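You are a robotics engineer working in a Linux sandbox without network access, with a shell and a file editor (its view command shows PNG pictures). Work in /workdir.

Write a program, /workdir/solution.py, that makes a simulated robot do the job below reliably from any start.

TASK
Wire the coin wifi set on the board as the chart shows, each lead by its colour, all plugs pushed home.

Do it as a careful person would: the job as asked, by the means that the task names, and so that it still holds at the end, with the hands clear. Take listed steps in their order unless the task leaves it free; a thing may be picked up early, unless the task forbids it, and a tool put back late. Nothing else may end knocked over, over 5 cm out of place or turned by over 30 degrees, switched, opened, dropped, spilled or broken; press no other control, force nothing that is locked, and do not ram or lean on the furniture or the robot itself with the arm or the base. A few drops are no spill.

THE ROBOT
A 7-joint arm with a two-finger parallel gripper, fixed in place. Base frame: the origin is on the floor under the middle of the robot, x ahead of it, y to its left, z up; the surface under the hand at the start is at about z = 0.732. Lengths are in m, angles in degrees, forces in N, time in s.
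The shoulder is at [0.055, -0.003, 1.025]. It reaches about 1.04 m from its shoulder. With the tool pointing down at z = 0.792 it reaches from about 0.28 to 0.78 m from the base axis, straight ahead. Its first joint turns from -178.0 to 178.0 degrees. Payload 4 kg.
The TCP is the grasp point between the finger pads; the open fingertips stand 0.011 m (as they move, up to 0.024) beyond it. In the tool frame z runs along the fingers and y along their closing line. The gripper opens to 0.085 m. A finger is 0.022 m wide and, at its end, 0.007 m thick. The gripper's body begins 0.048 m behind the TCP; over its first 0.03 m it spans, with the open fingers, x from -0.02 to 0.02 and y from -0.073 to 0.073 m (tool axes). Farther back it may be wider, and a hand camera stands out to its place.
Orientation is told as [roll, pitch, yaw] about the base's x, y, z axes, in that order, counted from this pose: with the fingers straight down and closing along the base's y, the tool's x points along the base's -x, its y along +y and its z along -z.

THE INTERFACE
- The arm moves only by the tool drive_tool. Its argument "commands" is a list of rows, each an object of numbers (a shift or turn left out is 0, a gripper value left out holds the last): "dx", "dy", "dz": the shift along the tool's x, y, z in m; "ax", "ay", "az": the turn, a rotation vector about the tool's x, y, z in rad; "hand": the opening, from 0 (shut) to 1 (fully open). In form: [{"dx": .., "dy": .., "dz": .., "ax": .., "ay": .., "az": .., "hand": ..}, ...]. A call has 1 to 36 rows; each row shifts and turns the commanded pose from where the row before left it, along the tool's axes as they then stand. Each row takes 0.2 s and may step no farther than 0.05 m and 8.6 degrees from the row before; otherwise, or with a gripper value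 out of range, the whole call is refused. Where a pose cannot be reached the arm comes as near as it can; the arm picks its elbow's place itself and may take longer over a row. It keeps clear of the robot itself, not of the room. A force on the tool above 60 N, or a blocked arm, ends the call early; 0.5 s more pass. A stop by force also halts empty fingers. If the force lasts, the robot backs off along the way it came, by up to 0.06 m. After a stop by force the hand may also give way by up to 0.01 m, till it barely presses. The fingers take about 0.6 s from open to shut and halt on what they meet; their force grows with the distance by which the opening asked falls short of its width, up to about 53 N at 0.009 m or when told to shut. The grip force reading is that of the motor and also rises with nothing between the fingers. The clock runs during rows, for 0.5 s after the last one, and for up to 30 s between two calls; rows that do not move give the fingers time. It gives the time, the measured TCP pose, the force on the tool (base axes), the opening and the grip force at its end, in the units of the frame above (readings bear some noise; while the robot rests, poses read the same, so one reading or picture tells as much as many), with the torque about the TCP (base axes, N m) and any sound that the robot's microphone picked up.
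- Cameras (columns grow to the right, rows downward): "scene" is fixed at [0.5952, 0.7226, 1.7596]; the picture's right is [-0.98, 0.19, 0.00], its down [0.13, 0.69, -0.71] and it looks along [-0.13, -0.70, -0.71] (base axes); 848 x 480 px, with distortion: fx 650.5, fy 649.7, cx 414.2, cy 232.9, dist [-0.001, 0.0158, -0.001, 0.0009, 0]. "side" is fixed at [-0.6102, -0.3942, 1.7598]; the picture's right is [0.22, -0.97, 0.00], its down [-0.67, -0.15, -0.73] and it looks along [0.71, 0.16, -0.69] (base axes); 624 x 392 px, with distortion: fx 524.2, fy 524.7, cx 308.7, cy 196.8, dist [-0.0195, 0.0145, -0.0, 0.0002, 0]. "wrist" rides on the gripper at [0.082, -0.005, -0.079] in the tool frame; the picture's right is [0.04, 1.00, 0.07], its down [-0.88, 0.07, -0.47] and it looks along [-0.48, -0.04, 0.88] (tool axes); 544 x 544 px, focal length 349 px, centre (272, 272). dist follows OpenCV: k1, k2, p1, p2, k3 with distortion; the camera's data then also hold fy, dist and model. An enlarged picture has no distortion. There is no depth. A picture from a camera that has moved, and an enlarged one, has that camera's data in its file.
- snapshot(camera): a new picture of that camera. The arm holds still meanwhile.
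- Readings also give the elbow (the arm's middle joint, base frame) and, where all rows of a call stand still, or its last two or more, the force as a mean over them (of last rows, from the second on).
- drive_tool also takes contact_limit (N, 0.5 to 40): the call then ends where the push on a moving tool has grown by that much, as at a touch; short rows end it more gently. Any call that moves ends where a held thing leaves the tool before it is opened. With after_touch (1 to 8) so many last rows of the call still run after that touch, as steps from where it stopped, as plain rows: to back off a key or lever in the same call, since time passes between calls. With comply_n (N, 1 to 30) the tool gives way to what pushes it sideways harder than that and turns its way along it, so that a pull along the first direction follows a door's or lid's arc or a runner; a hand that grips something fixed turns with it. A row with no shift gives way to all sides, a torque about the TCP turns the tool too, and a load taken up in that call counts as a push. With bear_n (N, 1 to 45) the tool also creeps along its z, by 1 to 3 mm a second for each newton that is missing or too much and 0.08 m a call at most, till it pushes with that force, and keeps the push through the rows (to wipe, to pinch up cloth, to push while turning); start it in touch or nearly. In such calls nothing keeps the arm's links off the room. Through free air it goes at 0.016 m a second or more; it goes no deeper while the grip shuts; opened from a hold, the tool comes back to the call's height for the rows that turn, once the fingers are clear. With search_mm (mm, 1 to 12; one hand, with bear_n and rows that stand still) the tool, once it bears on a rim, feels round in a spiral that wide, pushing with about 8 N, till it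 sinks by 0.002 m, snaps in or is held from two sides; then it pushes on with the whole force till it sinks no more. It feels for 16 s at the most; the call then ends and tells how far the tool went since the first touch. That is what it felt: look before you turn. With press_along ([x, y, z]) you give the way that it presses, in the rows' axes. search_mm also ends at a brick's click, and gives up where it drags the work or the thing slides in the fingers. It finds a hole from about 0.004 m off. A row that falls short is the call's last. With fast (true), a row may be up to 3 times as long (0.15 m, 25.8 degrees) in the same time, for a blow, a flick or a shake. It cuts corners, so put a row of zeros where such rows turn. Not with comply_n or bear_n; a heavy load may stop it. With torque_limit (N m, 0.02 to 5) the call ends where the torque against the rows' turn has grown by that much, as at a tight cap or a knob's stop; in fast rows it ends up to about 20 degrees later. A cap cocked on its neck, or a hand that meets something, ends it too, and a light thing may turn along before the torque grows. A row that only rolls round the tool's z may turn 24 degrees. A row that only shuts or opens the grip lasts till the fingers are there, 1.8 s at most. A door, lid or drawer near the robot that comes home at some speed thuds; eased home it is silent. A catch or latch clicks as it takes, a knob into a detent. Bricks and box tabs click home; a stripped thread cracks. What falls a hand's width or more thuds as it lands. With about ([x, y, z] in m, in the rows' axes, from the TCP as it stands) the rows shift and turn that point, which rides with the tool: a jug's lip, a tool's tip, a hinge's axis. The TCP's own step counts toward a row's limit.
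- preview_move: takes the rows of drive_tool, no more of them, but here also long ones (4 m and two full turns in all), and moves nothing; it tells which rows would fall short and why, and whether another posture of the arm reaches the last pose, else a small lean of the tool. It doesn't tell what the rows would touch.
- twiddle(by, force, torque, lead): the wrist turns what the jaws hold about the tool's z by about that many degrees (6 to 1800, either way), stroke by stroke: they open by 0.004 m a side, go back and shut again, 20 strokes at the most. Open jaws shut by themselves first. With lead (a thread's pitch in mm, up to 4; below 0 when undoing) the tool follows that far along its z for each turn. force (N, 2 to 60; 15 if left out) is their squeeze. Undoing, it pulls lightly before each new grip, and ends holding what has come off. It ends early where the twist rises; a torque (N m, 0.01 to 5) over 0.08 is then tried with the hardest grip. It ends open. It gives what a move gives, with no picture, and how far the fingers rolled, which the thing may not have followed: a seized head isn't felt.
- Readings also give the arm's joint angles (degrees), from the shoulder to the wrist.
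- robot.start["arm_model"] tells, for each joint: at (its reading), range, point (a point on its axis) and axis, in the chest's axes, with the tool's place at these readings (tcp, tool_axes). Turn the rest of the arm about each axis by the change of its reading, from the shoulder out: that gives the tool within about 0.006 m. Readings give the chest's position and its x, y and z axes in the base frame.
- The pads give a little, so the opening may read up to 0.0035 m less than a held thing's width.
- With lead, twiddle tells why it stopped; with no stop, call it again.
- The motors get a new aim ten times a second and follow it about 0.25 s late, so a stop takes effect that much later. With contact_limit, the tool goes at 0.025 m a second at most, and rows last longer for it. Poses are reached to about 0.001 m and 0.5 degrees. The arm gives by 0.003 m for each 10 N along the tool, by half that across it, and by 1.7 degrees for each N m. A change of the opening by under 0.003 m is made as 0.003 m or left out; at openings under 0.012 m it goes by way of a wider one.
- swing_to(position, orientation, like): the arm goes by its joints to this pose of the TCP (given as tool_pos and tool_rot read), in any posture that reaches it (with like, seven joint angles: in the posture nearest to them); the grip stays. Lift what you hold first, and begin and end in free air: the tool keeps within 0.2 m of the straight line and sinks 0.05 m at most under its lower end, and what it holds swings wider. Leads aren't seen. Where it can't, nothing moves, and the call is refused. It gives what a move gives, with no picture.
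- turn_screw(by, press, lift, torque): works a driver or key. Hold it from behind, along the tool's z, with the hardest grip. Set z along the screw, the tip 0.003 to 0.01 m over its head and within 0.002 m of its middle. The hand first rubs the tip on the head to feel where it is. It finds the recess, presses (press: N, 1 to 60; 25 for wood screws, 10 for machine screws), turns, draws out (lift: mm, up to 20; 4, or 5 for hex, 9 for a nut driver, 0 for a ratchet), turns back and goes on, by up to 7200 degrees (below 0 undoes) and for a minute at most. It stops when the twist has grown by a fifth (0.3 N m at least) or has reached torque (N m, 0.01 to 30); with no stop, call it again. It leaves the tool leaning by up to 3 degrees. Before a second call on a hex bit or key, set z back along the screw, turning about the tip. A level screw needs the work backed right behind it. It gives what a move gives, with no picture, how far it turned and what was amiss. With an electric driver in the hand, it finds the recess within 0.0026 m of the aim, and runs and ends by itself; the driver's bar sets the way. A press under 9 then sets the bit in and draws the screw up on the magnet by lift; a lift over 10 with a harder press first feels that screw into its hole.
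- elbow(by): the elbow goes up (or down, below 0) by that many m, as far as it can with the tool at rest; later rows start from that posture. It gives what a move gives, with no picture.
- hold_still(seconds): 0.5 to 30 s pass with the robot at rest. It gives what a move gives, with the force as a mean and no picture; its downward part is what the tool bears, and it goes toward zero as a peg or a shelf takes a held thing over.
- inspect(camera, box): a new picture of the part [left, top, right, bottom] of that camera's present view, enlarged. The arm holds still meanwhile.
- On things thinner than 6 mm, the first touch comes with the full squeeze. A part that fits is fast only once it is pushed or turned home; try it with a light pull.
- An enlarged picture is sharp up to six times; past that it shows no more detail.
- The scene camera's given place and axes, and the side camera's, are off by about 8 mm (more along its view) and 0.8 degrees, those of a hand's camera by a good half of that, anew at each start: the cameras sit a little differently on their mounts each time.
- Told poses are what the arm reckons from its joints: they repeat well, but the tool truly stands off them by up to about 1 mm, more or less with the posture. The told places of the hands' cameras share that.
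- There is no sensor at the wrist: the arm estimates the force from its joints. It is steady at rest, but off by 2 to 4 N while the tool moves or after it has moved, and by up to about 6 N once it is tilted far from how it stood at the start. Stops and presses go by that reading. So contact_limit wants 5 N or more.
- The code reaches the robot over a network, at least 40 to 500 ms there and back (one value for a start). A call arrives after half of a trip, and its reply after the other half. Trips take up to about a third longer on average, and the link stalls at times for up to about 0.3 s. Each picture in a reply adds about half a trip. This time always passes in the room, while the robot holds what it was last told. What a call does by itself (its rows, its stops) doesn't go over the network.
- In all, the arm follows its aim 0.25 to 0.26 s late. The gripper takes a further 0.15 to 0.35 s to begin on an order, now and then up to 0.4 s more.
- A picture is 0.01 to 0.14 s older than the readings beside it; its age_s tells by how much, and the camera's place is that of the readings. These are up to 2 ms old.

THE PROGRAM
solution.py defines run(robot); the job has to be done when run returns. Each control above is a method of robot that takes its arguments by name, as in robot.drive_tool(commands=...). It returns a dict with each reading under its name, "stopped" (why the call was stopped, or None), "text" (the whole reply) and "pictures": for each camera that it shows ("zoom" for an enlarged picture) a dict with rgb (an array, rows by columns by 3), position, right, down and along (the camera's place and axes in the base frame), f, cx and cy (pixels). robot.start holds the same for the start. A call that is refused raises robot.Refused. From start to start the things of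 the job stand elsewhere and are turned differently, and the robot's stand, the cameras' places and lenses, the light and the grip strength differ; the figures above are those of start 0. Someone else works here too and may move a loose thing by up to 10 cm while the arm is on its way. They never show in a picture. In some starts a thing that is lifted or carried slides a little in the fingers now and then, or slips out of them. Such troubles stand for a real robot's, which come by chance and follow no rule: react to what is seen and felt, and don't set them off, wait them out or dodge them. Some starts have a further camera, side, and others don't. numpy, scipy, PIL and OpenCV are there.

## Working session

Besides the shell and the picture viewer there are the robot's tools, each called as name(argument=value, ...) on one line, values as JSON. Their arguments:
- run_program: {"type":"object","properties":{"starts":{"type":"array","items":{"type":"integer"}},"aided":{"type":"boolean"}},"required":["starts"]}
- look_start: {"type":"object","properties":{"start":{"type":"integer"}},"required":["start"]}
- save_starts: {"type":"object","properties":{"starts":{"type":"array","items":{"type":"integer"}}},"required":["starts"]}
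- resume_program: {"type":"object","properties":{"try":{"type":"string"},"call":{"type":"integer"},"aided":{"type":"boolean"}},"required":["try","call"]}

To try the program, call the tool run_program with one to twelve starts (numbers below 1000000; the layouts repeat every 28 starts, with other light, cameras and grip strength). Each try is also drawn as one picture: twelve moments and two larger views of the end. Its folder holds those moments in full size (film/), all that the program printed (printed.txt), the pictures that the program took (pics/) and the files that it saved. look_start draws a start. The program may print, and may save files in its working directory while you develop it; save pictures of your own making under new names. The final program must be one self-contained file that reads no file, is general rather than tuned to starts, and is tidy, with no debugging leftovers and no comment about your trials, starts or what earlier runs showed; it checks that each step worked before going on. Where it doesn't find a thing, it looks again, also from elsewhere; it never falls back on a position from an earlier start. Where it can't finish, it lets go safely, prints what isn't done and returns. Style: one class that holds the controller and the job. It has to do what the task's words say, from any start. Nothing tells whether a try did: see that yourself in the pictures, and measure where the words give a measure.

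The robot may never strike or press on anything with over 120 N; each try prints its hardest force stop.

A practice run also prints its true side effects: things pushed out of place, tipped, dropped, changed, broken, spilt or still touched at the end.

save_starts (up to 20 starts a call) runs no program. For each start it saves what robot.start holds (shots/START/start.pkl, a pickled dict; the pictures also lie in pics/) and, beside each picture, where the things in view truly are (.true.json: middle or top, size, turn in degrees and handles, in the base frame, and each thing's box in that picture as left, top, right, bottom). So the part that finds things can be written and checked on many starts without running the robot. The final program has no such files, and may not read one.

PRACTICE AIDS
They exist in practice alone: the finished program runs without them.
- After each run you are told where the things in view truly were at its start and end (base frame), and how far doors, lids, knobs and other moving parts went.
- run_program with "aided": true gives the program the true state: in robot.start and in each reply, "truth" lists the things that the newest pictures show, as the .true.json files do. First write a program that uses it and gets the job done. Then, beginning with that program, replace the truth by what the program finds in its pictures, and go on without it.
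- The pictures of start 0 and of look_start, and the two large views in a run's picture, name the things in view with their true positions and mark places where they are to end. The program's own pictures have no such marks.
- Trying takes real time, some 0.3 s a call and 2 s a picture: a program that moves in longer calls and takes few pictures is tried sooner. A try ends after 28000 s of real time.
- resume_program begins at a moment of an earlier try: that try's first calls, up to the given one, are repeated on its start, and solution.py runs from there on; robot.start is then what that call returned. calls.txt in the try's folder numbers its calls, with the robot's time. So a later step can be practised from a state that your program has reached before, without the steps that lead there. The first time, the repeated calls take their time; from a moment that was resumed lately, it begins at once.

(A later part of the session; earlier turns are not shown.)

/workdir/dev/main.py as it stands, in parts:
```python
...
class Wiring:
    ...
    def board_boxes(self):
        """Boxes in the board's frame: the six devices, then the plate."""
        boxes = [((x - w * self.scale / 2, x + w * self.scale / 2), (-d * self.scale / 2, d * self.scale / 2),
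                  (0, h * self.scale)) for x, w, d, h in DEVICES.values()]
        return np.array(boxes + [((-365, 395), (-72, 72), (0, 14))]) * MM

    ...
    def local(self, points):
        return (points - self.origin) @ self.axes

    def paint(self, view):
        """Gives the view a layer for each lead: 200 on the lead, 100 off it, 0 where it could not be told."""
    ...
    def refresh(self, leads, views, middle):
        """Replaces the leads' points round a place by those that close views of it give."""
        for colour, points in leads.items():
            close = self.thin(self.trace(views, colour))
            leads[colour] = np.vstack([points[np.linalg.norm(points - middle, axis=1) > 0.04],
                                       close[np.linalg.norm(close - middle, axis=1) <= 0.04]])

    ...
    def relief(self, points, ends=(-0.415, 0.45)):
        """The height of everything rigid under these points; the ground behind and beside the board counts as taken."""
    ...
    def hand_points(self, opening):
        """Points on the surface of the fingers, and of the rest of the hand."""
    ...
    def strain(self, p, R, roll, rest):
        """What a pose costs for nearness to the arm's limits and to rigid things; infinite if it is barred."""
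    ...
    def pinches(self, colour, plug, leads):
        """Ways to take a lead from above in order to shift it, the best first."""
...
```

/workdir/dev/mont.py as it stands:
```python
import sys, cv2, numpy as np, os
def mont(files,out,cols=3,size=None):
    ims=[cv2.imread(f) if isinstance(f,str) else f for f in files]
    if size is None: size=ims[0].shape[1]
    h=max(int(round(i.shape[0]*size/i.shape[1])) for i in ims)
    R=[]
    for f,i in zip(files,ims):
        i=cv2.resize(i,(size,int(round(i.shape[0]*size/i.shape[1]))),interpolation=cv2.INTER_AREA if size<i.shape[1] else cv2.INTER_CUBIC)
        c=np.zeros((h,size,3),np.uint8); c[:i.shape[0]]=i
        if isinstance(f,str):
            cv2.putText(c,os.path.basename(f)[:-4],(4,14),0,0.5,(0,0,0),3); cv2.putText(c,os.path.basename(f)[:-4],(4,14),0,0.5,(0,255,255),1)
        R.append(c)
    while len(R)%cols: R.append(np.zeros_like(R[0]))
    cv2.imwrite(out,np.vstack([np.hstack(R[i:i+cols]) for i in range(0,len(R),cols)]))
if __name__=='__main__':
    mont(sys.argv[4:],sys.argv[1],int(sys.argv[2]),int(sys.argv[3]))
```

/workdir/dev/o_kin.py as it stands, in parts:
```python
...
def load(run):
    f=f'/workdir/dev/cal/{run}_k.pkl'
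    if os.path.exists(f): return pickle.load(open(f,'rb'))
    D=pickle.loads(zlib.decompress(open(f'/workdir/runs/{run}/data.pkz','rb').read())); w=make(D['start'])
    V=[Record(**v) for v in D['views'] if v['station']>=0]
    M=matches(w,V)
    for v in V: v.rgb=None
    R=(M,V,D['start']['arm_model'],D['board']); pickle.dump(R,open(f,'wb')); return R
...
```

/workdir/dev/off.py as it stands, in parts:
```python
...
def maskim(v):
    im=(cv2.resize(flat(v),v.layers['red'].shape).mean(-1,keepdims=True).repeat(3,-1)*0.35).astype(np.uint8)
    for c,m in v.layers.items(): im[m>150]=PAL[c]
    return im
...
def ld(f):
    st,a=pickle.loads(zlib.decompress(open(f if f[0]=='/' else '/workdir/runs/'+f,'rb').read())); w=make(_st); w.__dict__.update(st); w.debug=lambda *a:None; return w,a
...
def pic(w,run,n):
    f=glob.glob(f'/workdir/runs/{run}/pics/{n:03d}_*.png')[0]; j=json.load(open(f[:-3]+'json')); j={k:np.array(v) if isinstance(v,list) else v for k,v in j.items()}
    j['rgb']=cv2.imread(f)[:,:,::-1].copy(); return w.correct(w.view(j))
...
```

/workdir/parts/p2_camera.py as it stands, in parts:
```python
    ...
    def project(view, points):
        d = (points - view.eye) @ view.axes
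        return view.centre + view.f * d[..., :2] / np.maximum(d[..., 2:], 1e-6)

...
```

View /workdir/pics/a.png

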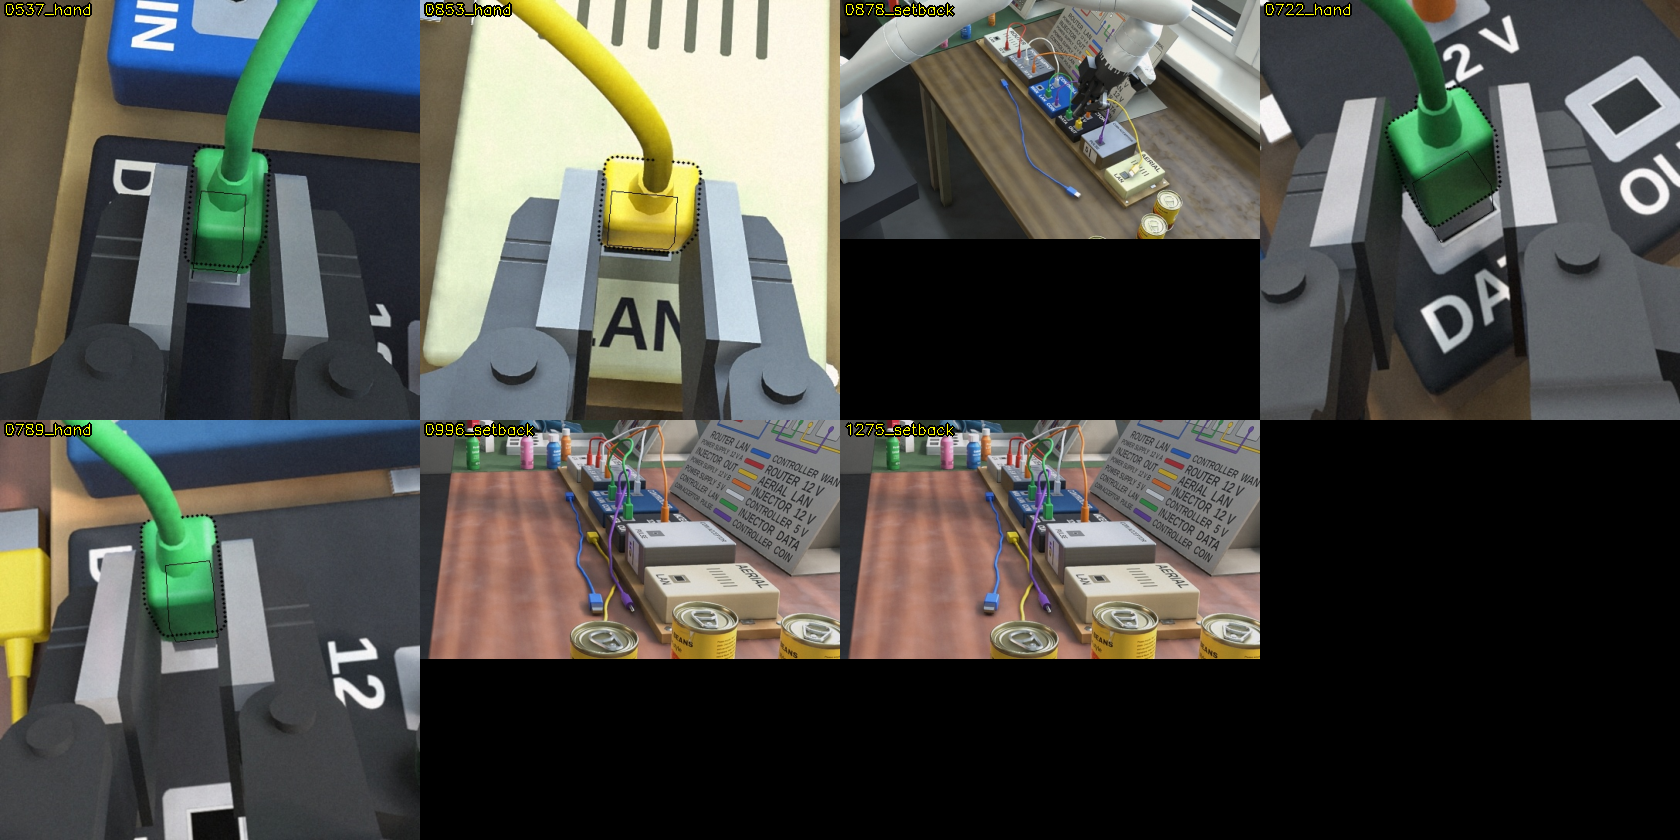

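View /workdir/runs/026_start146/0971_survey.jpg

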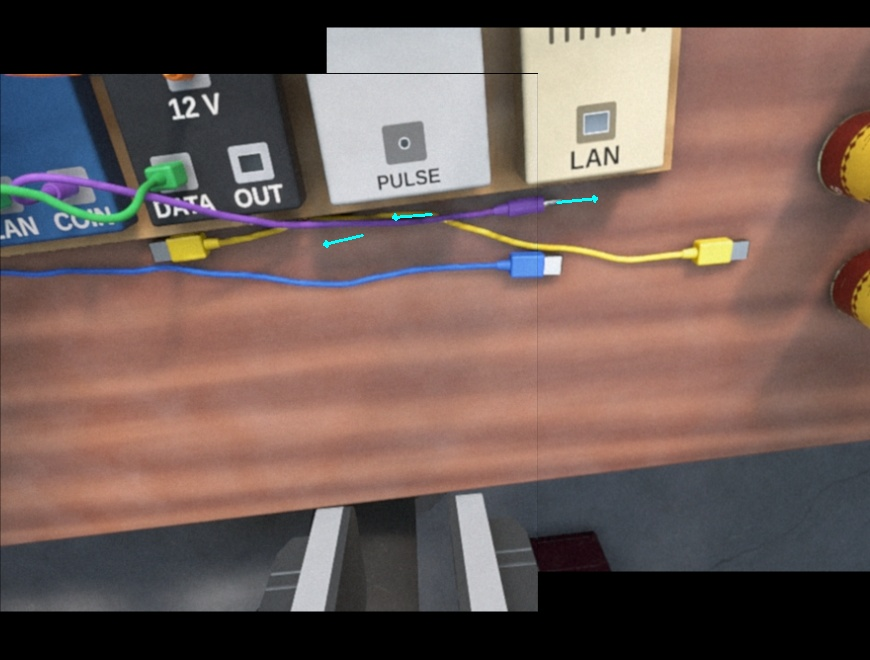

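```bash
cd /workdir/dev && cat > o_p2.py <<'E'
from off import *
for f in sys.argv[1:]:
    w,(p,so,L,o)=ld(f); print(f,w.scale,(w.board_boxes()[[3,4,5,6]]*1000).round().reshape(4,-1).tolist())
    for q in w.pinches(p.colour,p,L)[:7]:
        fi,re=w.hand_points(q.opening); P=q.p+re@q.R.T; T=q.p+fi@q.R.T
        print(f' cost {q.cost:.1f} span {q.part.span:.3f} open {q.opening*1000:.0f}',(w.local(q.part.middle)*1000).round(),'p',(w.local(q.p)*1000).round(),'z',(q.R[:,2]@w.axes).round(2),'x',(q.R[:,0]@w.axes).round(2),f'roll {q.roll:.0f} room {1000*(P[:,2]-w.relief(P)).min():.0f} strain {w.strain(q.p,q.R,q.roll,re):.1f} ymax {w.local(P[w.local(P)[:,2]<0.06])[:,1].max()*1000 if (w.local(P)[:,2]<0.06).any() else 0:.0f}')
E
python3 o_p2.py 026_start146/{0980,1018,1150,1259,1712}_plan.pkz; awk '$1>=288 && $1<=297' ../runs/026_start137/calls.txt;  python3 o_p2.py 026_start137/0290_plan.pkz
```

```text
026_start146/0980_plan.pkz 1.0100293110284018 [[79.0, 167.0, -59.0, 59.0, 0.0, 40.0], [188.0, 276.0, -56.0, 56.0, 0.0, 62.0], [299.0, 377.0, -61.0, 61.0, 0.0, 46.0], [-365.0, 395.0, -72.0, 72.0, 0.0, 14.0]]
 cost 1.0 span 0.062 open 15 [283. -96.  62.] p [283. -96.  74.] z [ 0.  0. -1.] x [ 1.   -0.08  0.  ] roll -69 room 42 strain 0.0 ymax 0
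 cost 1.1 span 0.064 open 15 [283. -96.  64.] p [283. -96.  76.] z [ 0.  0. -1.] x [ 1.   -0.09  0.  ] roll -69 room 43 strain 0.0 ymax 0
 cost 1.2 span 0.062 open 15 [283. -96.  62.] p [283. -96.  74.] z [ 0.  0. -1.] x [-1.    0.08  0.  ] roll 111 room 42 strain 0.0 ymax 0
 cost 1.3 span 0.064 open 15 [283. -96.  64.] p [283. -96.  76.] z [ 0.  0. -1.] x [-1.    0.09  0.  ] roll 111 room 43 strain 0.0 ymax 0
 cost 1.3 span 0.073 open 15 [274. -95.  70.] p [274. -95.  82.] z [ 0.  0. -1.] x [1.   0.08 0.  ] roll -60 room 50 strain 0.0 ymax 0
 cost 1.4 span 0.074 open 15 [273. -95.  71.] p [273. -95.  83.] z [ 0.  0. -1.] x [0.99 0.14 0.  ] roll -57 room 51 strain 0.0 ymax 0
 cost 1.5 span 0.077 open 15 [257. -95.  65.] p [257. -95.  77.] z [ 0.  0. -1.] x [1.   0.06 0.  ] roll -63 room 45 strain 0.0 ymax 0
026_start146/1018_plan.pkz 1.0100293110284018 [[79.0, 167.0, -59.0, 59.0, 0.0, 40.0], [188.0, 276.0, -56.0, 56.0, 0.0, 62.0], [299.0, 377.0, -61.0, 61.0, 0.0, 46.0], [-365.0, 395.0, -72.0, 72.0, 0.0, 14.0]]
 cost 1.3 span 0.072 open 15 [259. -95.  61.] p [259. -95.  73.] z [ 0.  0. -1.] x [1.   0.08 0.  ] roll -61 room 40 strain 0.0 ymax 0
 cost 1.6 span 0.072 open 15 [259. -95.  61.] p [259. -95.  73.] z [ 0.  0. -1.] x [-1.   -0.08  0.  ] roll 119 room 40 strain 0.0 ymax 0
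 cost 1.6 span 0.080 open 15 [253. -96.  66.] p [253. -96.  78.] z [ 0.  0. -1.] x [ 1. -0.  0.] roll -67 room 46 strain 0.0 ymax 0
 cost 1.8 span 0.085 open 15 [248. -96.  68.] p [248. -96.  80.] z [ 0.  0. -1.] x [1.   0.01 0.  ] roll -66 room 48 strain 0.0 ymax 0
 cost 1.8 span 0.086 open 15 [248. -96.  69.] p [248. -96.  81.] z [ 0.  0. -1.] x [1.   0.02 0.  ] roll -66 room 49 strain 0.0 ymax 0
 cost 1.8 span 0.072 open 15 [259. -95.  61.] p [260. -99.  72.] z [-0.03  0.34 -0.94] x [1.   0.08 0.  ] roll -61 room 72 strain 0.0 ymax 0
 cost 1.8 span 0.080 open 15 [253. -96.  66.] p [253. -96.  78.] z [ 0.  0. -1.] x [-1.  0.  0.] roll 113 room 46 strain 0.0 ymax 0
026_start146/1150_plan.pkz 1.0100293110284018 [[79.0, 167.0, -59.0, 59.0, 0.0, 40.0], [188.0, 276.0, -56.0, 56.0, 0.0, 62.0], [299.0, 377.0, -61.0, 61.0, 0.0, 46.0], [-365.0, 395.0, -72.0, 72.0, 0.0, 14.0]]
 cost 2.0 span 0.092 open 15 [237. -95.  67.] p [237. -95.  79.] z [ 0.  0. -1.] x [1.   0.03 0.  ] roll -66 room 47 strain 0.0 ymax 0
 cost 2.2 span 0.092 open 15 [237. -95.  67.] p [237. -95.  79.] z [ 0.  0. -1.] x [-1.   -0.03  0.  ] roll 114 room 47 strain 0.0 ymax 0
 cost 2.3 span 0.100 open 15 [226. -95.  67.] p [226. -95.  79.] z [ 0.  0. -1.] x [ 1.   -0.02  0.  ] roll -71 room 46 strain 0.0 ymax 0
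 cost 2.4 span 0.105 open 15 [227. -98.  76.] p [227. -98.  88.] z [ 0.  0. -1.] x [1.   0.07 0.  ] roll -65 room 55 strain 0.0 ymax 0
 cost 2.5 span 0.100 open 15 [226. -95.  67.] p [226. -95.  79.] z [ 0.  0. -1.] x [-1.    0.02  0.  ] roll 109 room 46 strain 0.0 ymax 0
 cost 2.5 span 0.092 open 15 [237. -95.  67.] p [237. -99.  78.] z [-0.01  0.34 -0.94] x [ 1.    0.03 -0.  ] roll -66 room 79 strain 0.0 ymax 0
 cost 2.5 span 0.092 open 15 [237. -95.  67.] p [237. -91.  78.] z [ 0.01 -0.34 -0.94] x [1.   0.03 0.  ] roll -66 room 28 strain 0.0 ymax 0
026_start146/1259_plan.pkz 1.0100293110284018 [[79.0, 167.0, -59.0, 59.0, 0.0, 40.0], [188.0, 276.0, -56.0, 56.0, 0.0, 62.0], [299.0, 377.0, -61.0, 61.0, 0.0, 46.0], [-365.0, 395.0, -72.0, 72.0, 0.0, 14.0]]
 cost 2.2 span 0.026 open 11 [279. -91.   6.] p [279. -95.  26.] z [-0.02  0.34 -0.94] x [1.   0.06 0.  ] roll -61 room 27 strain 0.0 ymax -70
 cost 2.3 span 0.026 open 16 [279. -91.   6.] p [279. -95.  27.] z [-0.02  0.34 -0.94] x [1.   0.06 0.  ] roll -61 room 27 strain 0.0 ymax -68
 cost 2.4 span 0.026 open 11 [279. -91.   6.] p [279. -95.  26.] z [-0.02  0.34 -0.94] x [-1.   -0.06  0.  ] roll 119 room 27 strain 0.0 ymax -70
 cost 2.4 span 0.033 open 10 [272. -91.   6.] p [272. -95.  26.] z [ 0.01  0.34 -0.94] x [ 1.   -0.04 -0.  ] roll -67 room 27 strain 0.0 ymax -71
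 cost 2.6 span 0.026 open 16 [279. -91.   6.] p [279. -95.  27.] z [-0.02  0.34 -0.94] x [-1.   -0.06  0.  ] roll 119 room 27 strain 0.0 ymax -68
 cost 2.7 span 0.033 open 10 [272. -91.   6.] p [272. -95.  26.] z [ 0.01  0.34 -0.94] x [-1.    0.04  0.  ] roll 113 room 27 strain 0.0 ymax -71
 cost 2.8 span 0.036 open 10 [269. -90.   6.] p [269. -94.  26.] z [ 0.02  0.34 -0.94] x [ 1.   -0.05 -0.  ] roll -68 room 27 strain 0.0 ymax -70
026_start146/1712_plan.pkz 1.0100293110284018 [[79.0, 167.0, -59.0, 59.0, 0.0, 40.0], [188.0, 276.0, -56.0, 56.0, 0.0, 62.0], [299.0, 377.0, -61.0, 61.0, 0.0, 46.0], [-365.0, 395.0, -72.0, 72.0, 0.0, 14.0]]
 cost 3.7 span 0.126 open 15 [180. -77.  20.] p [179. -81.  34.] z [ 0.08  0.33 -0.94] x [ 0.97 -0.24 -0.  ] roll -88 room 17 strain 0.0 ymax -52
 cost 3.8 span 0.126 open 15 [180. -77.  20.] p [179. -81.  34.] z [ 0.08  0.33 -0.94] x [-0.97  0.24  0.  ] roll 92 room 17 strain 0.0 ymax -52
 cost 3.8 span 0.127 open 15 [179. -76.  14.] p [178. -80.  34.] z [ 0.08  0.33 -0.94] x [ 0.97 -0.24  0.  ] roll -89 room 15 strain 0.0 ymax -51
 cost 3.8 span 0.127 open 15 [179. -76.  14.] p [178. -80.  34.] z [ 0.08  0.33 -0.94] x [-0.97  0.24  0.  ] roll 91 room 15 strain 0.0 ymax -51
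 cost 3.8 span 0.129 open 15 [177. -76.  20.] p [176. -80.  34.] z [ 0.08  0.33 -0.94] x [ 0.97 -0.25  0.  ] roll -89 room 15 strain 0.0 ymax -51
 cost 3.8 span 0.129 open 15 [177. -76.  20.] p [176. -80.  34.] z [ 0.08  0.33 -0.94] x [-0.97  0.25  0.  ] roll 91 room 15 strain 0.0 ymax -51
 cost 4.3 span 0.126 open 10 [180. -77.  20.] p [179. -81.  34.] z [ 0.08  0.33 -0.94] x [ 0.97 -0.24 -0.  ] roll -88 room 15 strain 0.0 ymax -54
288 380.4 s preview_move
289 382.9 s drive_tool
290 383.0 s inspect
291 387.0 s preview_move
292 388.4 s drive_tool
293 388.5 s preview_move
294 390.4 s drive_tool
295 396.4 s drive_tool
296 404.7 s drive_tool
297 404.9 s inspect
026_start137/0290_plan.pkz 0.9519445607491149 [[82.0, 164.0, -55.0, 55.0, 0.0, 38.0], [191.0, 273.0, -53.0, 53.0, 0.0, 59.0], [301.0, 374.0, -57.0, 57.0, 0.0, 44.0], [-365.0, 395.0, -72.0, 72.0, 0.0, 14.0]]
 cost 1.7 span 0.026 open 11 [-150.  -62.   31.] p [-153.  -64.   43.] z [ 0.29  0.18 -0.94] x [-0.52  0.85 -0.  ] roll 21 room 10 strain 0.1 ymax -42
 cost 1.7 span 0.070 open 15 [-172.  -38.   61.] p [-175.  -40.   76.] z [ 0.27  0.21 -0.94] x [-0.61  0.79 -0.  ] roll 25 room 36 strain 0.0 ymax 0
 cost 1.7 span 0.071 open 15 [-173.  -36.   61.] p [-176.  -39.   76.] z [ 0.28  0.2  -0.94] x [-0.59  0.81  0.  ] roll 24 room 36 strain 0.0 ymax 0
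 cost 1.8 span 0.074 open 15 [-175.  -34.   61.] p [-178.  -37.   76.] z [ 0.28  0.2  -0.94] x [-0.59  0.81  0.  ] roll 24 room 36 strain 0.0 ymax 0
 cost 1.9 span 0.076 open 15 [-175.  -34.   63.] p [-178.  -36.   76.] z [ 0.28  0.2  -0.94] x [-0.59  0.81  0.  ] roll 24 room 36 strain 0.0 ymax 0
 cost 2.1 span 0.085 open 15 [-179.  -28.   70.] p [-179.  -28.   82.] z [ 0.  0. -1.] x [-0.55  0.84  0.  ] roll 21 room 8 strain 0.3 ymax 0
 cost 2.1 span 0.091 open 15 [-182.  -23.   72.] p [-182.  -23.   84.] z [ 0.  0. -1.] x [-0.51  0.86  0.  ] roll 19 room 10 strain 0.2 ymax 0
```

```bash
cd /workdir && cat dev/t_res.py; grep -n "def touch_down" -A50 parts/p6_job.py
```

```text
import glob, os
def restore(robot):
    """finds the dump of the resumed moment by the robot's time"""
    for run,n in MOMENTS:
        ts=[l.split()[1] for l in open(f'/workdir/runs/{run}/log.txt') if l.split()[:1]==[str(n)]]
        if ts and abs(float(ts[0][1:])-robot.start['time'])<3: break
    else: raise SystemExit('no moment')
    def last(tag):
        f=[f for f in sorted(glob.glob(f'/workdir/runs/{run}/*_{tag}.pkz')) if int(os.path.basename(f)[:4])<=n][-1]
        return pickle.loads(zlib.decompress(open(f,'rb').read()))
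    d=Dev.__new__(Dev); d.__dict__.update(last('*')[0]); d.t0=time.time(); d.lf=open('log.txt','w'); d.robot=Counter(robot); d.robot.log=d.log
    d.reply=robot.start; d.read(d.robot.hold_still(seconds=0.5)); d.log('resumed',run,n)
    return d,last
184:    def touch_down(self, p, R, roll, opening):
185-        """Brings the fingers straight down to a pose, or onto what lies there."""
186-        self.grip(opening)
187-        if not (self.travel(*self.above(p, R, roll)) and self.align(p + 0.02 * Z, R)):
188-            raise Setback("the lead is out of reach")
189-        if not self.move(p - 0.003 * Z, step=0.003, contact_limit=6):
190-            self.move(self.p + 0.5 * MM * Z)
191-
192-    def rake(self, plug):
193-        """Draws a plug that the fingers can't get round away from the board, with an edge of their shut tips."""
194-        out, rest = -self.axes[:, 1], self.hand_points(0.0)[1]
195-        tilted = self.axes @ turn(X, 35)
196-        p = plug.middle - 0.004 * out + tilted @ [0, 0.0056, 0.0235]
197-        stops = [self.stop(p, tilted * [way, -way, -1]) for way in (1, -1)]
198-        for stop in sorted((stop for stop in stops if self.strain(*stop, rest) < 6), key=lambda stop: abs(stop[2]))[:1]:
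199-            self.touch_down(*stop, 0.0)
200-            self.debug("rake", self.local(self.p - tilted @ [0, 0.0056, 0.0235]) * 1000, self.force)
201-            for shift in (0.005 * out - 0.002 * Z, 0.04 * out, 0.03 * Z):
202-                self.move(self.p + shift, step=0.004, contact_limit=12)
203-                self.debug("raked", self.local(self.p - tilted @ [0, 0.0056, 0.0235]) * 1000, self.force)
204-            self.grip(0.025)
205-
206-    def draw_out(self, colour, plug, socket, leads):
207-        """Takes a lead from above and lays its loose end on a free part of the table."""
208-        for pinch in self.pinches(colour, plug, leads)[:1]:
209-            if not plug or pinch.part.span > 0.035:
210-                self.refresh(leads, self.close_views(pinch.part.middle, pinch.part.axis), pinch.part.middle)
211-        tip_over = self.edgewise(plug) and (self.anchor(colour) is None or len(self.tried) > 0)
212-        pinches = [pinch for pinch in self.pinches(colour, plug, leads) if not plug or pinch.cost < 6]
213-        for pinch, goal in itertools.product(pinches[:8], self.free_places(colour, socket, leads, plug)[:3]):
214-            way = self.shift_way(pinch, goal, plug is not None, tip_over)
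215-            if not self.can_follow(pinch.p, pinch.R, pinch.roll, way):
216-                continue
217-            self.tried.append((pinch.p, pinch.R))
218-            self.shunned.append(goal.middle)
219-            self.touch_down(pinch.p, pinch.R, pinch.roll, pinch.opening)
220-            self.grip(0.0)
221-            self.debug("pinch", pinch, goal)
222-            self.loosen()
223-            self.carry(way)
224-            self.grip(pinch.opening + 0.004)
225-            self.move(self.p - 0.03 * self.R[:, 2], contact_limit=SNAG)
226-            return
227-        if plug:
228-            self.rake(plug)
229-
230-    def loose_plugs(self, colour, kinds):
231-        """Surveys ever more of the table for the lead's loose plugs; yields them with the points of all leads."""
232-        anchor = self.anchor(colour)
233-        areas = [(*self.extents.pop(colour), -0.14)] if colour in self.extents else []
234-        if anchor is None:
```

```bash
cd /workdir/dev && cat >> off.py <<'E'
def callpic(w,run,call):
    C=[int(l.split()[0]) for l in open(f'/workdir/runs/{run}/calls.txt') if l.split()[-1] in('inspect','snapshot')]
    N=sorted(int(os.path.basename(f).split('_')[0]) for f in glob.glob(f'/workdir/runs/{run}/pics/*.png')); N=[n for n in N if n>0]
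    f=glob.glob(f'/workdir/runs/{run}/pics/{N[C.index(call)]:03d}_*.json')[0]; j=json.load(open(f))
    A=np.stack([j['right'],j['down'],j['along']],1); keep=w.p,w.R; w.R=A@w.eye_axes.T; w.p=j['position']-w.R@w.eye_offset
    v=pic(w,run,N[C.index(call)]); w.p,w.R=keep; return v
E
cat > o_p3.py <<'E'
from off import *
ims=[]
for run,n in (('026_start146',980),('026_start146',1018),('026_start146',1712)):
    w,(p,so,L,o)=ld(f'{run}/{n:04d}_plan.pkz'); q=w.pinches(p.colour,p,L)[0]
    V=[w.paint(callpic(w,run,n+k)) for k in (3,6,9)]; w.refresh(L,V,q.part.middle); print(n)
    for q in w.pinches(p.colour,p,L)[:3]:
        fi,re=w.hand_points(q.opening); P=q.p+re@q.R.T; T=q.p+fi@q.R.T
        print(f' cost {q.cost:.1f} span {q.part.span:.3f} open {q.opening*1000:.0f}',(w.local(q.part.middle)*1000).round(),'p',(w.local(q.p)*1000).round(),'z',(q.R[:,2]@w.axes).round(2),'x',(q.R[:,0]@w.axes).round(2),f'roll {q.roll:.0f} room {1000*(P[:,2]-w.relief(P)).min():.0f}')
w,(V,L,P)=ld('026_start146/0971_survey.pkz')
for v in V:
    im=maskim(v); Q=L['purple']; Q=Q[(w.local(Q)[:,2]>0.04)&(w.local(Q)[:,0]>0.2)]
    for x in w.project(v,Q).astype(int)[::20]: cv2.circle(im,tuple(x.tolist()),1,(255,255,255),-1)
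    ims.append(im[:620]); print(w.local(v.eye))
mont(ims,'../pics/a.png',2,800)
E
python3 o_p3.py
```

```text
980
 cost 3.5 span 0.119 open 15 [186. -75.  20.] p [185. -79.  34.] z [ 0.04  0.34 -0.94] x [ 0.99 -0.11  0.  ] roll -81 room 17
 cost 3.6 span 0.119 open 15 [186. -75.  20.] p [185. -79.  34.] z [ 0.04  0.34 -0.94] x [-0.99  0.11  0.  ] roll 99 room 17
 cost 4.1 span 0.119 open 10 [186. -75.  20.] p [185. -79.  34.] z [ 0.04  0.34 -0.94] x [ 0.99 -0.11  0.  ] roll -81 room 17
1018
 cost 3.7 span 0.110 open 15 [194. -78.  15.] p [193. -82.  34.] z [ 0.06  0.34 -0.94] x [-0.98  0.18  0.  ] roll 96 room 17
 cost 4.2 span 0.123 open 15 [182. -75.  20.] p [181. -79.  34.] z [ 0.05  0.34 -0.94] x [-0.99  0.15  0.  ] roll 97 room 15
 cost 4.2 span 0.124 open 15 [180. -75.  18.] p [180. -79.  34.] z [ 0.05  0.34 -0.94] x [-0.99  0.15  0.  ] roll 97 room 15
1712
 cost 3.8 span 0.127 open 15 [179. -76.  14.] p [178. -80.  34.] z [ 0.08  0.33 -0.94] x [ 0.97 -0.24 -0.  ] roll -89 room 15
 cost 3.8 span 0.127 open 15 [179. -76.  14.] p [178. -80.  34.] z [ 0.08  0.33 -0.94] x [-0.97  0.24  0.  ] roll 91 room 15
 cost 4.4 span 0.127 open 10 [179. -76.  14.] p [178. -80.  34.] z [ 0.08  0.33 -0.94] x [ 0.97 -0.24 -0.  ] roll -89 room 15
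[ 0.084 -0.176  0.425]
[0.234 0.006 0.426]
[ 0.386 -0.178  0.424]
```

View /workdir/pics/a.png

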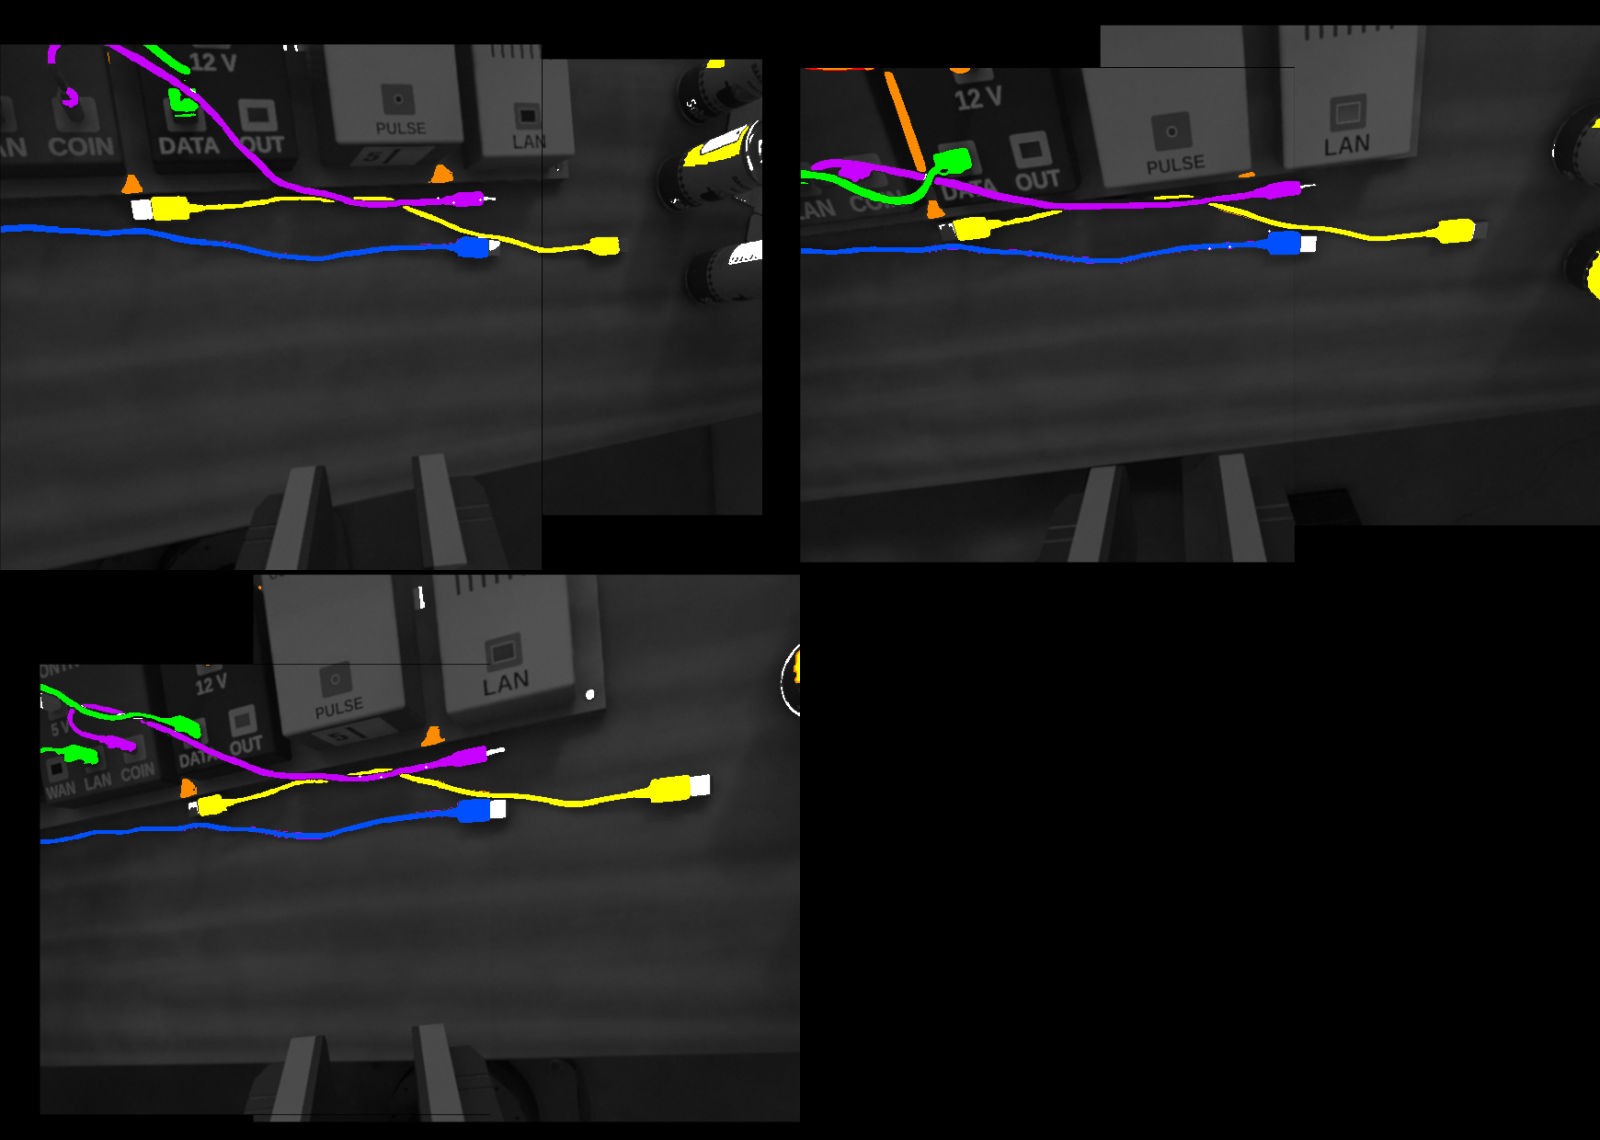

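```bash
cd /workdir && for r in 017 020 021 022 026; do ./sm $r; done | tr ' ' '\n' | grep -E "^[A-Z]{2}[0-9]*$" | sed 's/^[A-Z]*//' | sort -n | uniq -c | tr '\n' ';'; echo; for r in 020 021 022 026; do ./sm $r; done | tr ' ' '\n' | grep -E "^[a-z]{2}:" | sed 's/@.*//' | sort | uniq -c | tr '\n' ';' | tr -s ' '; echo; ./lg 026_start144 85 131; ./lg 026_start144 960 1060; ./lg 022_start118 1070 1100; ./lg 022_start115 400 520; ./lg 022_start120 800 880
```

```text
    522 ;     24 2;      3 3;      3 4;      4 5;      1 6;      2 7;
 32 bl:awk; 3 bl:slip; 6 gr:awk; 3 gr:noin; 1 gr:stop; 3 or:awk; 1 or:grip; 1 or:moved; 3 or:under; 6 pu:awk; 1 pu:noin; 5 pu:reach; 2 pu:under; 6 re:awk; 1 re:reach; 5 wh:awk; 4 wh:caught; 11 wh:grip; 3 wh:moved; 5 wh:noin; 3 wh:unseen; 8 ye:awk; 1 ye:noin;
96 survey 7 white usb-c [347.7 -241.5 3.7] yaw -9 pitch -0 score 1.00 | white usb-a [92.1 -209.5 6.3] yaw -178 pitch 0 score 1.00 | white usb-c [302.3 -189.9 15.6] yaw -8 pitch -63 score 0.7
105 measure white usb-a [91.4 -210.8 3.9] yaw -177 pitch 1 roll -2 fit 0.76 
106 plan supply 5V 19 cost 1.47 slant 54 clutter 1.3 open 24 room 0.0 rolls [-64 -4.2] swerve 0 n 44 cam B yz -0.03
114 pre 0.91 [-0.2 0.1 -0 ] twist 0
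121 grip w 14.7 gap 15.1 dp [0.5 -0.3 0.1] [-0.3 -0.3 0.3]
123 TUG [174.6 -188.6 214.7] [1.3 -0.9 -0.1]  11: the force on the tool changed by as much as was asked; the commanded po
125 TUG [173.9 -188.4 208 ] [0.1 0.7 -0.7]  1: the force on the tool changed by as much as was asked; the commanded pos
130 SETBACK white the lead was caught on the way
968 survey 3 blue rj45 [-204.5 -143 8.5] yaw -28 pitch 2 score 1.00 | blue rj45 [-411.4 -100 15.1] yaw 45 pitch -58 score 0.66 | blue rj45 [-402.6 -96.9 61.5] yaw 43 pitch 27 score 0.55
977 measure blue rj45 [-203.7 -143.1 7.9] yaw -27 pitch -1 roll 32 fit 0.84 
978 plan router LAN 20 cost 1.27 slant 57 clutter 0.0 open 27 room 3.1 rolls [50.3 14.7] swerve 32 n 29 cam B yz 0.00
987 pre 0.76 [0.3 0.1 0 ] twist 0
991 grip w 17.6 gap 18.0 dp [-0.1 0 -0.1] [-1.6 2.7 2 ]
993 TUG [-275.4 -130.5 105.2] [0.2 -1.6 0 ]  12: the held thing left the tool; the commanded pose is now the measured on
996 SETBACK blue the plug slipped out of the fingers
1017 survey 5 blue rj45 [-286.1 -116.8 10.1] yaw -57 pitch -0 score 0.95
1026 measure blue rj45 [-285.6 -117.1 10.2] yaw -57 pitch -14 roll 31 fit 0.89 
1027 plan router LAN 15 cost 1.05 slant 60 clutter 0.1 open 26 room 3.3 rolls [8.6 -18.5] swerve 0 n 25 cam B yz 0.25
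1034 pre 0.88 [-0.5 -0 -0.1] twist 0
1041 grip w 16.0 gap 16.9 dp [0.2 0.1 0.6] [-1.8 1.2 1.3]
1041 rolled 12.541800581687866
1047 hand 0.49 w 16.0 [0 0.5 -0.2] [0 0.1 0 ] [-18 55 17 111 -2 -43 -16.] [-1.3 1.6 -2.6]
1057 press -0.6:2 -0.5:5 -0.6:9 top [-0.1 -0 0.8 -3.2] end [-0.1 0.1 -1.5 -0.3] 1
1073 survey 3 blue rj45 [-176.3 -149.7 8.7] yaw -46 pitch 6 score 0.82 | blue rj45 [-405.1 -80.4 22.7] yaw -167 pitch -71 score 0.68 | blue rj45 [-203 -128.4 5.9] yaw 145 pitch 1 score 0.52
1082 measure blue rj45 [-174.7 -150.9 6.8] yaw -44 pitch -0 roll -2 fit 0.86 
1083 plan router LAN 9 cost 0.79 slant 69 clutter 0.3 open 24 room 1.3 rolls [19 -33.5] swerve 0 n 28 cam B yz -0.03
1090 pre 0.87 [-0.1 -0.4 -0 ] twist 0
1095 grip w 14.8 gap 15.1 dp [0.4 -0.1 -0.4] [0.5 1.1 0.3]
1097 TUG [-242.5 -135.2 90.7] [1.6 -2.1 -2 ]  8: the held thing left the tool
1100 SETBACK blue the plug slipped out of the fingers
401 survey 3 orange barrel [32.8 -217.8 7.1] yaw -88 pitch -1 score 0.99 | orange barrel [28.7 -158.3 10.6] yaw -55 pitch -0 score 0.58 | orange barrel [9.9 -128.7 17.8] yaw 124 pitch 16 sco
410 measure orange barrel [33.3 -217.7 7.2] yaw -88 pitch -6 roll 4 fit 0.61 
411 plan injector 12V 48 cost 0.10 slant 54 clutter 0.0 open 20 room 2.5 rolls [9.3 14.3] swerve 0 n 27 cam B yz 0.07
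420 pre 0.78 [-0.9 0.4 -0 ] twist 0
426 SETBACK orange something lies under the fingers
447 survey 5 orange barrel [32.6 -217.5 7.2] yaw -88 pitch -3 score 0.98 | orange barrel [28.5 -156.6 11.5] yaw -60 pitch -4 score 0.55 | orange barrel [-5.7 -70.5 36.6] yaw 111 pitch 18 sco
456 measure orange barrel [33.3 -218 6.4] yaw -89 pitch -5 roll 6 fit 0.61 
457 plan injector 12V 82 cost 1.48 slant 69 clutter 0.2 open 20 room 1.4 rolls [9.2 14.3] swerve 0 n 26 cam B yz 0.10
466 pre 0.93 [-0.6 0.6 -0 ] twist 0
472 SETBACK orange something lies under the fingers
493 survey 5 orange barrel [32.6 -217.4 7.6] yaw -90 pitch -4 score 0.99 | orange barrel [28.6 -152 12.5] yaw -27 pitch 6 score 0.54 | orange barrel [11.1 -125.4 17.8] yaw -160 pitch -5 scor
502 measure orange barrel [33.3 -217.4 7.9] yaw -91 pitch -6 roll 6 fit 0.66 
503 plan injector 12V 84 cost 2.10 slant 54 clutter 0.0 open 20 room 2.6 rolls [6.4 14.3] swerve 0 n 25 cam B yz 0.11
509 pre 0.45 [-0.7 0.4 -0 ] twist 0
515 SETBACK orange something lies under the fingers
810 survey 3 purple jack [229.5 -132.3 6.5] yaw 30 pitch 3 score 0.99 | purple jack [177.1 -156.2 5.1] yaw -134 pitch 3 score 0.61 | purple jack [128.9 -159.7 9.6] yaw -41 pitch -9 score 0.5
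819 measure purple jack [229.5 -132.7 5.3] yaw 28 pitch -0 roll 10 fit 0.75 
820 plan coin PULSE 87 cost 2.07 slant 54 clutter 1.7 open 15 room -1.1 rolls [143.6 51.6] swerve 25 n 34 cam B yz 0.17
830 pre 0.89 [1 -0.5 0 ] twist 0
834 SETBACK purple something lies under the fingers
848 survey 3 purple jack [232.4 -133 5.9] yaw 28 pitch 3 score 1.00 | purple jack [190.5 -153.5 5.3] yaw -156 pitch -1 score 0.61 | purple jack [135 -159.4 7.4] yaw -171 pitch 18 score 0.59
857 measure purple jack [231.1 -133.5 5.2] yaw 26 pitch -1 roll 4 fit 0.65 
858 plan coin PULSE 101 cost 2.09 slant 45 clutter 0.8 open 19 room 0.2 rolls [-36.6 -128.5] swerve 25 n 32 cam A yz -0.07
867 pre 0.89 [0.2 -0.4 0 ] twist 0
873 SETBACK purple something lies under the fingers
```

```bash
cd /workdir && ls && wc -l parts/* solution.py && cat fin.sh b.sh && cat parts/p0_head.py
```

```text
__pycache__
b.sh
dev
fin.sh
lg
old
parts
pics
runs
shots
sm
solution.py
start0
   122 parts/p0_head.py
   138 parts/p1_motion.py
    62 parts/p2_camera.py
   187 parts/p3_board.py
   347 parts/p4_leads.py
   336 parts/p5_plan.py
   374 parts/p6_job.py
  1544 solution.py
  3110 total
#!/bin/sh
# final clean build
cd /workdir; cat parts/p*.py | grep -v '^ *self\.debug(' | grep -v '# debug$' > "${1:-solution.py}" && python3 -m py_compile "${1:-solution.py}"
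#!/bin/sh
cd /workdir; cat parts/p*.py dev/t_dev.py "$@" > solution.py && python3 -m py_compile solution.py && (python3 -m pyflakes solution.py 2>/dev/null | head)
"""Wires the coin wifi set: seven leads, fourteen plugs, each pushed home in its socket."""
import contextlib
import itertools
from types import SimpleNamespace as Record

import cv2
import numpy as np
from scipy.optimize import least_squares, minimize
from scipy.spatial import cKDTree
from scipy.spatial.transform import Rotation

MM = 1e-3
X, Y, Z = np.eye(3)
TOOL_DOWN = np.diag([-1.0, 1.0, -1.0])

# The board's frame: x from the router to the aerial, y away from the robot, z up from the table.
# Devices (mm): middle along x, width, depth, height of the top.
DEVICES = {
    "router": (-284.7, 126.0, 101.5, 42.5),
    "supply": (-142.0, 121.0, 91.5, 52.0),
    "controller": (0.0, 121.0, 116.0, 39.7),
    "injector": (123.0, 86.5, 116.0, 39.7),
    "coin": (232.1, 86.5, 111.0, 61.5),
    "aerial": (337.9, 76.5, 120.5, 46.0),
}
# Sockets (mm from the middle of their device) and the kind of plug that each takes.
SOCKETS = {
    "router LAN": (-29.6, -22.0, "rj45"),
    "router 12V": (34.4, -22.0, "barrel"),
    "supply 12VA": (-41.4, -18.0, "barrel"),
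    "supply 5V": (0.0, -18.0, "usb-a"),
    "supply 12VB": (41.4, -18.0, "barrel"),
    "controller WAN": (-41.4, -31.7, "rj45"),
    "controller LAN": (0.0, -31.7, "rj45"),
    "controller COIN": (41.4, -31.7, "jack"),
    "controller 5V": (-29.6, 16.6, "usb-c"),
    "injector DATA": (-21.7, -31.7, "rj45"),
    "injector OUT": (21.7, -31.7, "rj45"),
    "injector 12V": (0.0, 16.6, "barrel"),
    "coin PULSE": (0.0, -29.6, "jack"),
    "aerial LAN": (0.0, -33.6, "rj45"),
}
# The chart: the two sockets of each lead, in the order of work. Back rows and crowded sockets come first.
CHART = {
    "white": ("supply 5V", "controller 5V"),
    "red": ("router 12V", "supply 12VA"),
    "orange": ("supply 12VB", "injector 12V"),
    "green": ("controller LAN", "injector DATA"),
    "purple": ("controller COIN", "coin PULSE"),
    "yellow": ("injector OUT", "aerial LAN"),
    "blue": ("controller WAN", "router LAN"),
}
# The leads that a lead has to wait for, since it would stand in the way to their sockets.
AFTER = {"green": ("white", "orange"), "yellow": ("orange",), "blue": ("white", "red", "orange")}
LENGTHS = {"white": 0.222, "orange": 0.33, "red": 0.222, "green": 0.222, "purple": 0.31, "yellow": 0.31, "blue": 0.407}
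# The coloured leads: range of hue, least saturation, and the mix of red, green and blue in which each stands out.
HUES = {
    "orange": (12, 39, 0.3, (1.4, 0, -1)),
    "red": (-30, 12, 0.3, (1, -1, 0)),
    "green": (85, 175, 0.17, (-1, 1, 0)),
    "purple": (245, 315, 0.17, (0, -1, 1)),
    "yellow": (39, 85, 0.15, (0, 1.4, -1)),
    "blue": (185, 245, 0.42, (-1, 0, 1)),
}
# Plugs (mm): width, thickness and edge radius of the body, then width, thickness and length of the tip.
PLUGS = {
    "rj45": (15.0, 12.0, 1.8, 11.8, 8.2, 12.3),
    "barrel": (11.0, 11.0, 5.5, 5.5, 5.5, 9.5),
    "jack": (10.0, 10.0, 5.0, 3.5, 3.5, 13.5),
    "usb-a": (16.0, 9.0, 1.9, 12.0, 4.5, 8.5),
    "usb-c": (12.5, 8.0, 1.8, 8.3, 2.5, 6.2),
}
ROUND = ("barrel", "jack")
BODY, BOOT, CABLE = 22.5 * MM, 9 * MM, 3.8 * MM
BEZEL = (22.0, 19.0)
LINKS = (0.4208, 0.3143, 0.3095)
TABLE_HEIGHT, CLEAR = 0.732, 0.19
# Pulls (N) at which a cable counts as caught: on the empty hand, and when a lead is carried.
SNAG, TUG = 8, 11
# Where a plug is tried round its socket's middle (mm along and across the hand).
PECKS = ((0, 0), (1.4, 0), (-1.4, 0), (0, 1.3), (0, -1.3), (0, 0), (2.8, 0), (-2.8, 0),
         (1.4, 1.8), (-1.4, -1.8), (-1.4, 1.8), (1.4, -1.8))
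# The arm's stiffness (N/m) downward and sideways, and how far the pads give on a plug.
FIRM, STIFF, GIVE = 1900, 7000, 0.25 * MM
Setback = RuntimeError


def unit(v):
    v = np.asarray(v, float)
    return v / np.maximum(np.linalg.norm(v, axis=-1, keepdims=True), 1e-12)


def spin(vector):
    return Rotation.from_rotvec(vector).as_matrix()


def turn(axis, degrees):
    return spin(np.multiply.outer(np.radians(degrees), axis))


def heading(v):
    return np.degrees(np.arctan2(v[1], v[0]))


class Wiring:
    """The controller and the job."""

    def __init__(self, robot):
        self.robot = robot
        self.arm, self.chest = robot.start["arm_model"], np.array(robot.start["chest position"])
        self.shoulder = self.chest + np.array(self.arm["point"][0]) * [1, 1, 0]
        # Found by calibration: how the wrist camera is turned and shifted on its mount, and the zeros of joints 2 to 6.
        self.errors = np.zeros(11)
        self.sounds, self.shut = "", False
        self.read(robot.start)
        wrist = self.view(robot.start["pictures"]["wrist"])
        self.eye_offset = self.R.T @ (wrist.eye - self.p)
        self.eye_axes = self.R.T @ wrist.axes
        self.focal, self.frame_size = wrist.f, len(wrist.rgb)
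        self.shapes = {kind: self.plug_parts(kind) for kind in PLUGS}
        self.bands = {colour: list(look[:2]) for colour, look in HUES.items()}
        self.seated, self.extents, self.tried, self.shunned = set(), {}, [], []
```

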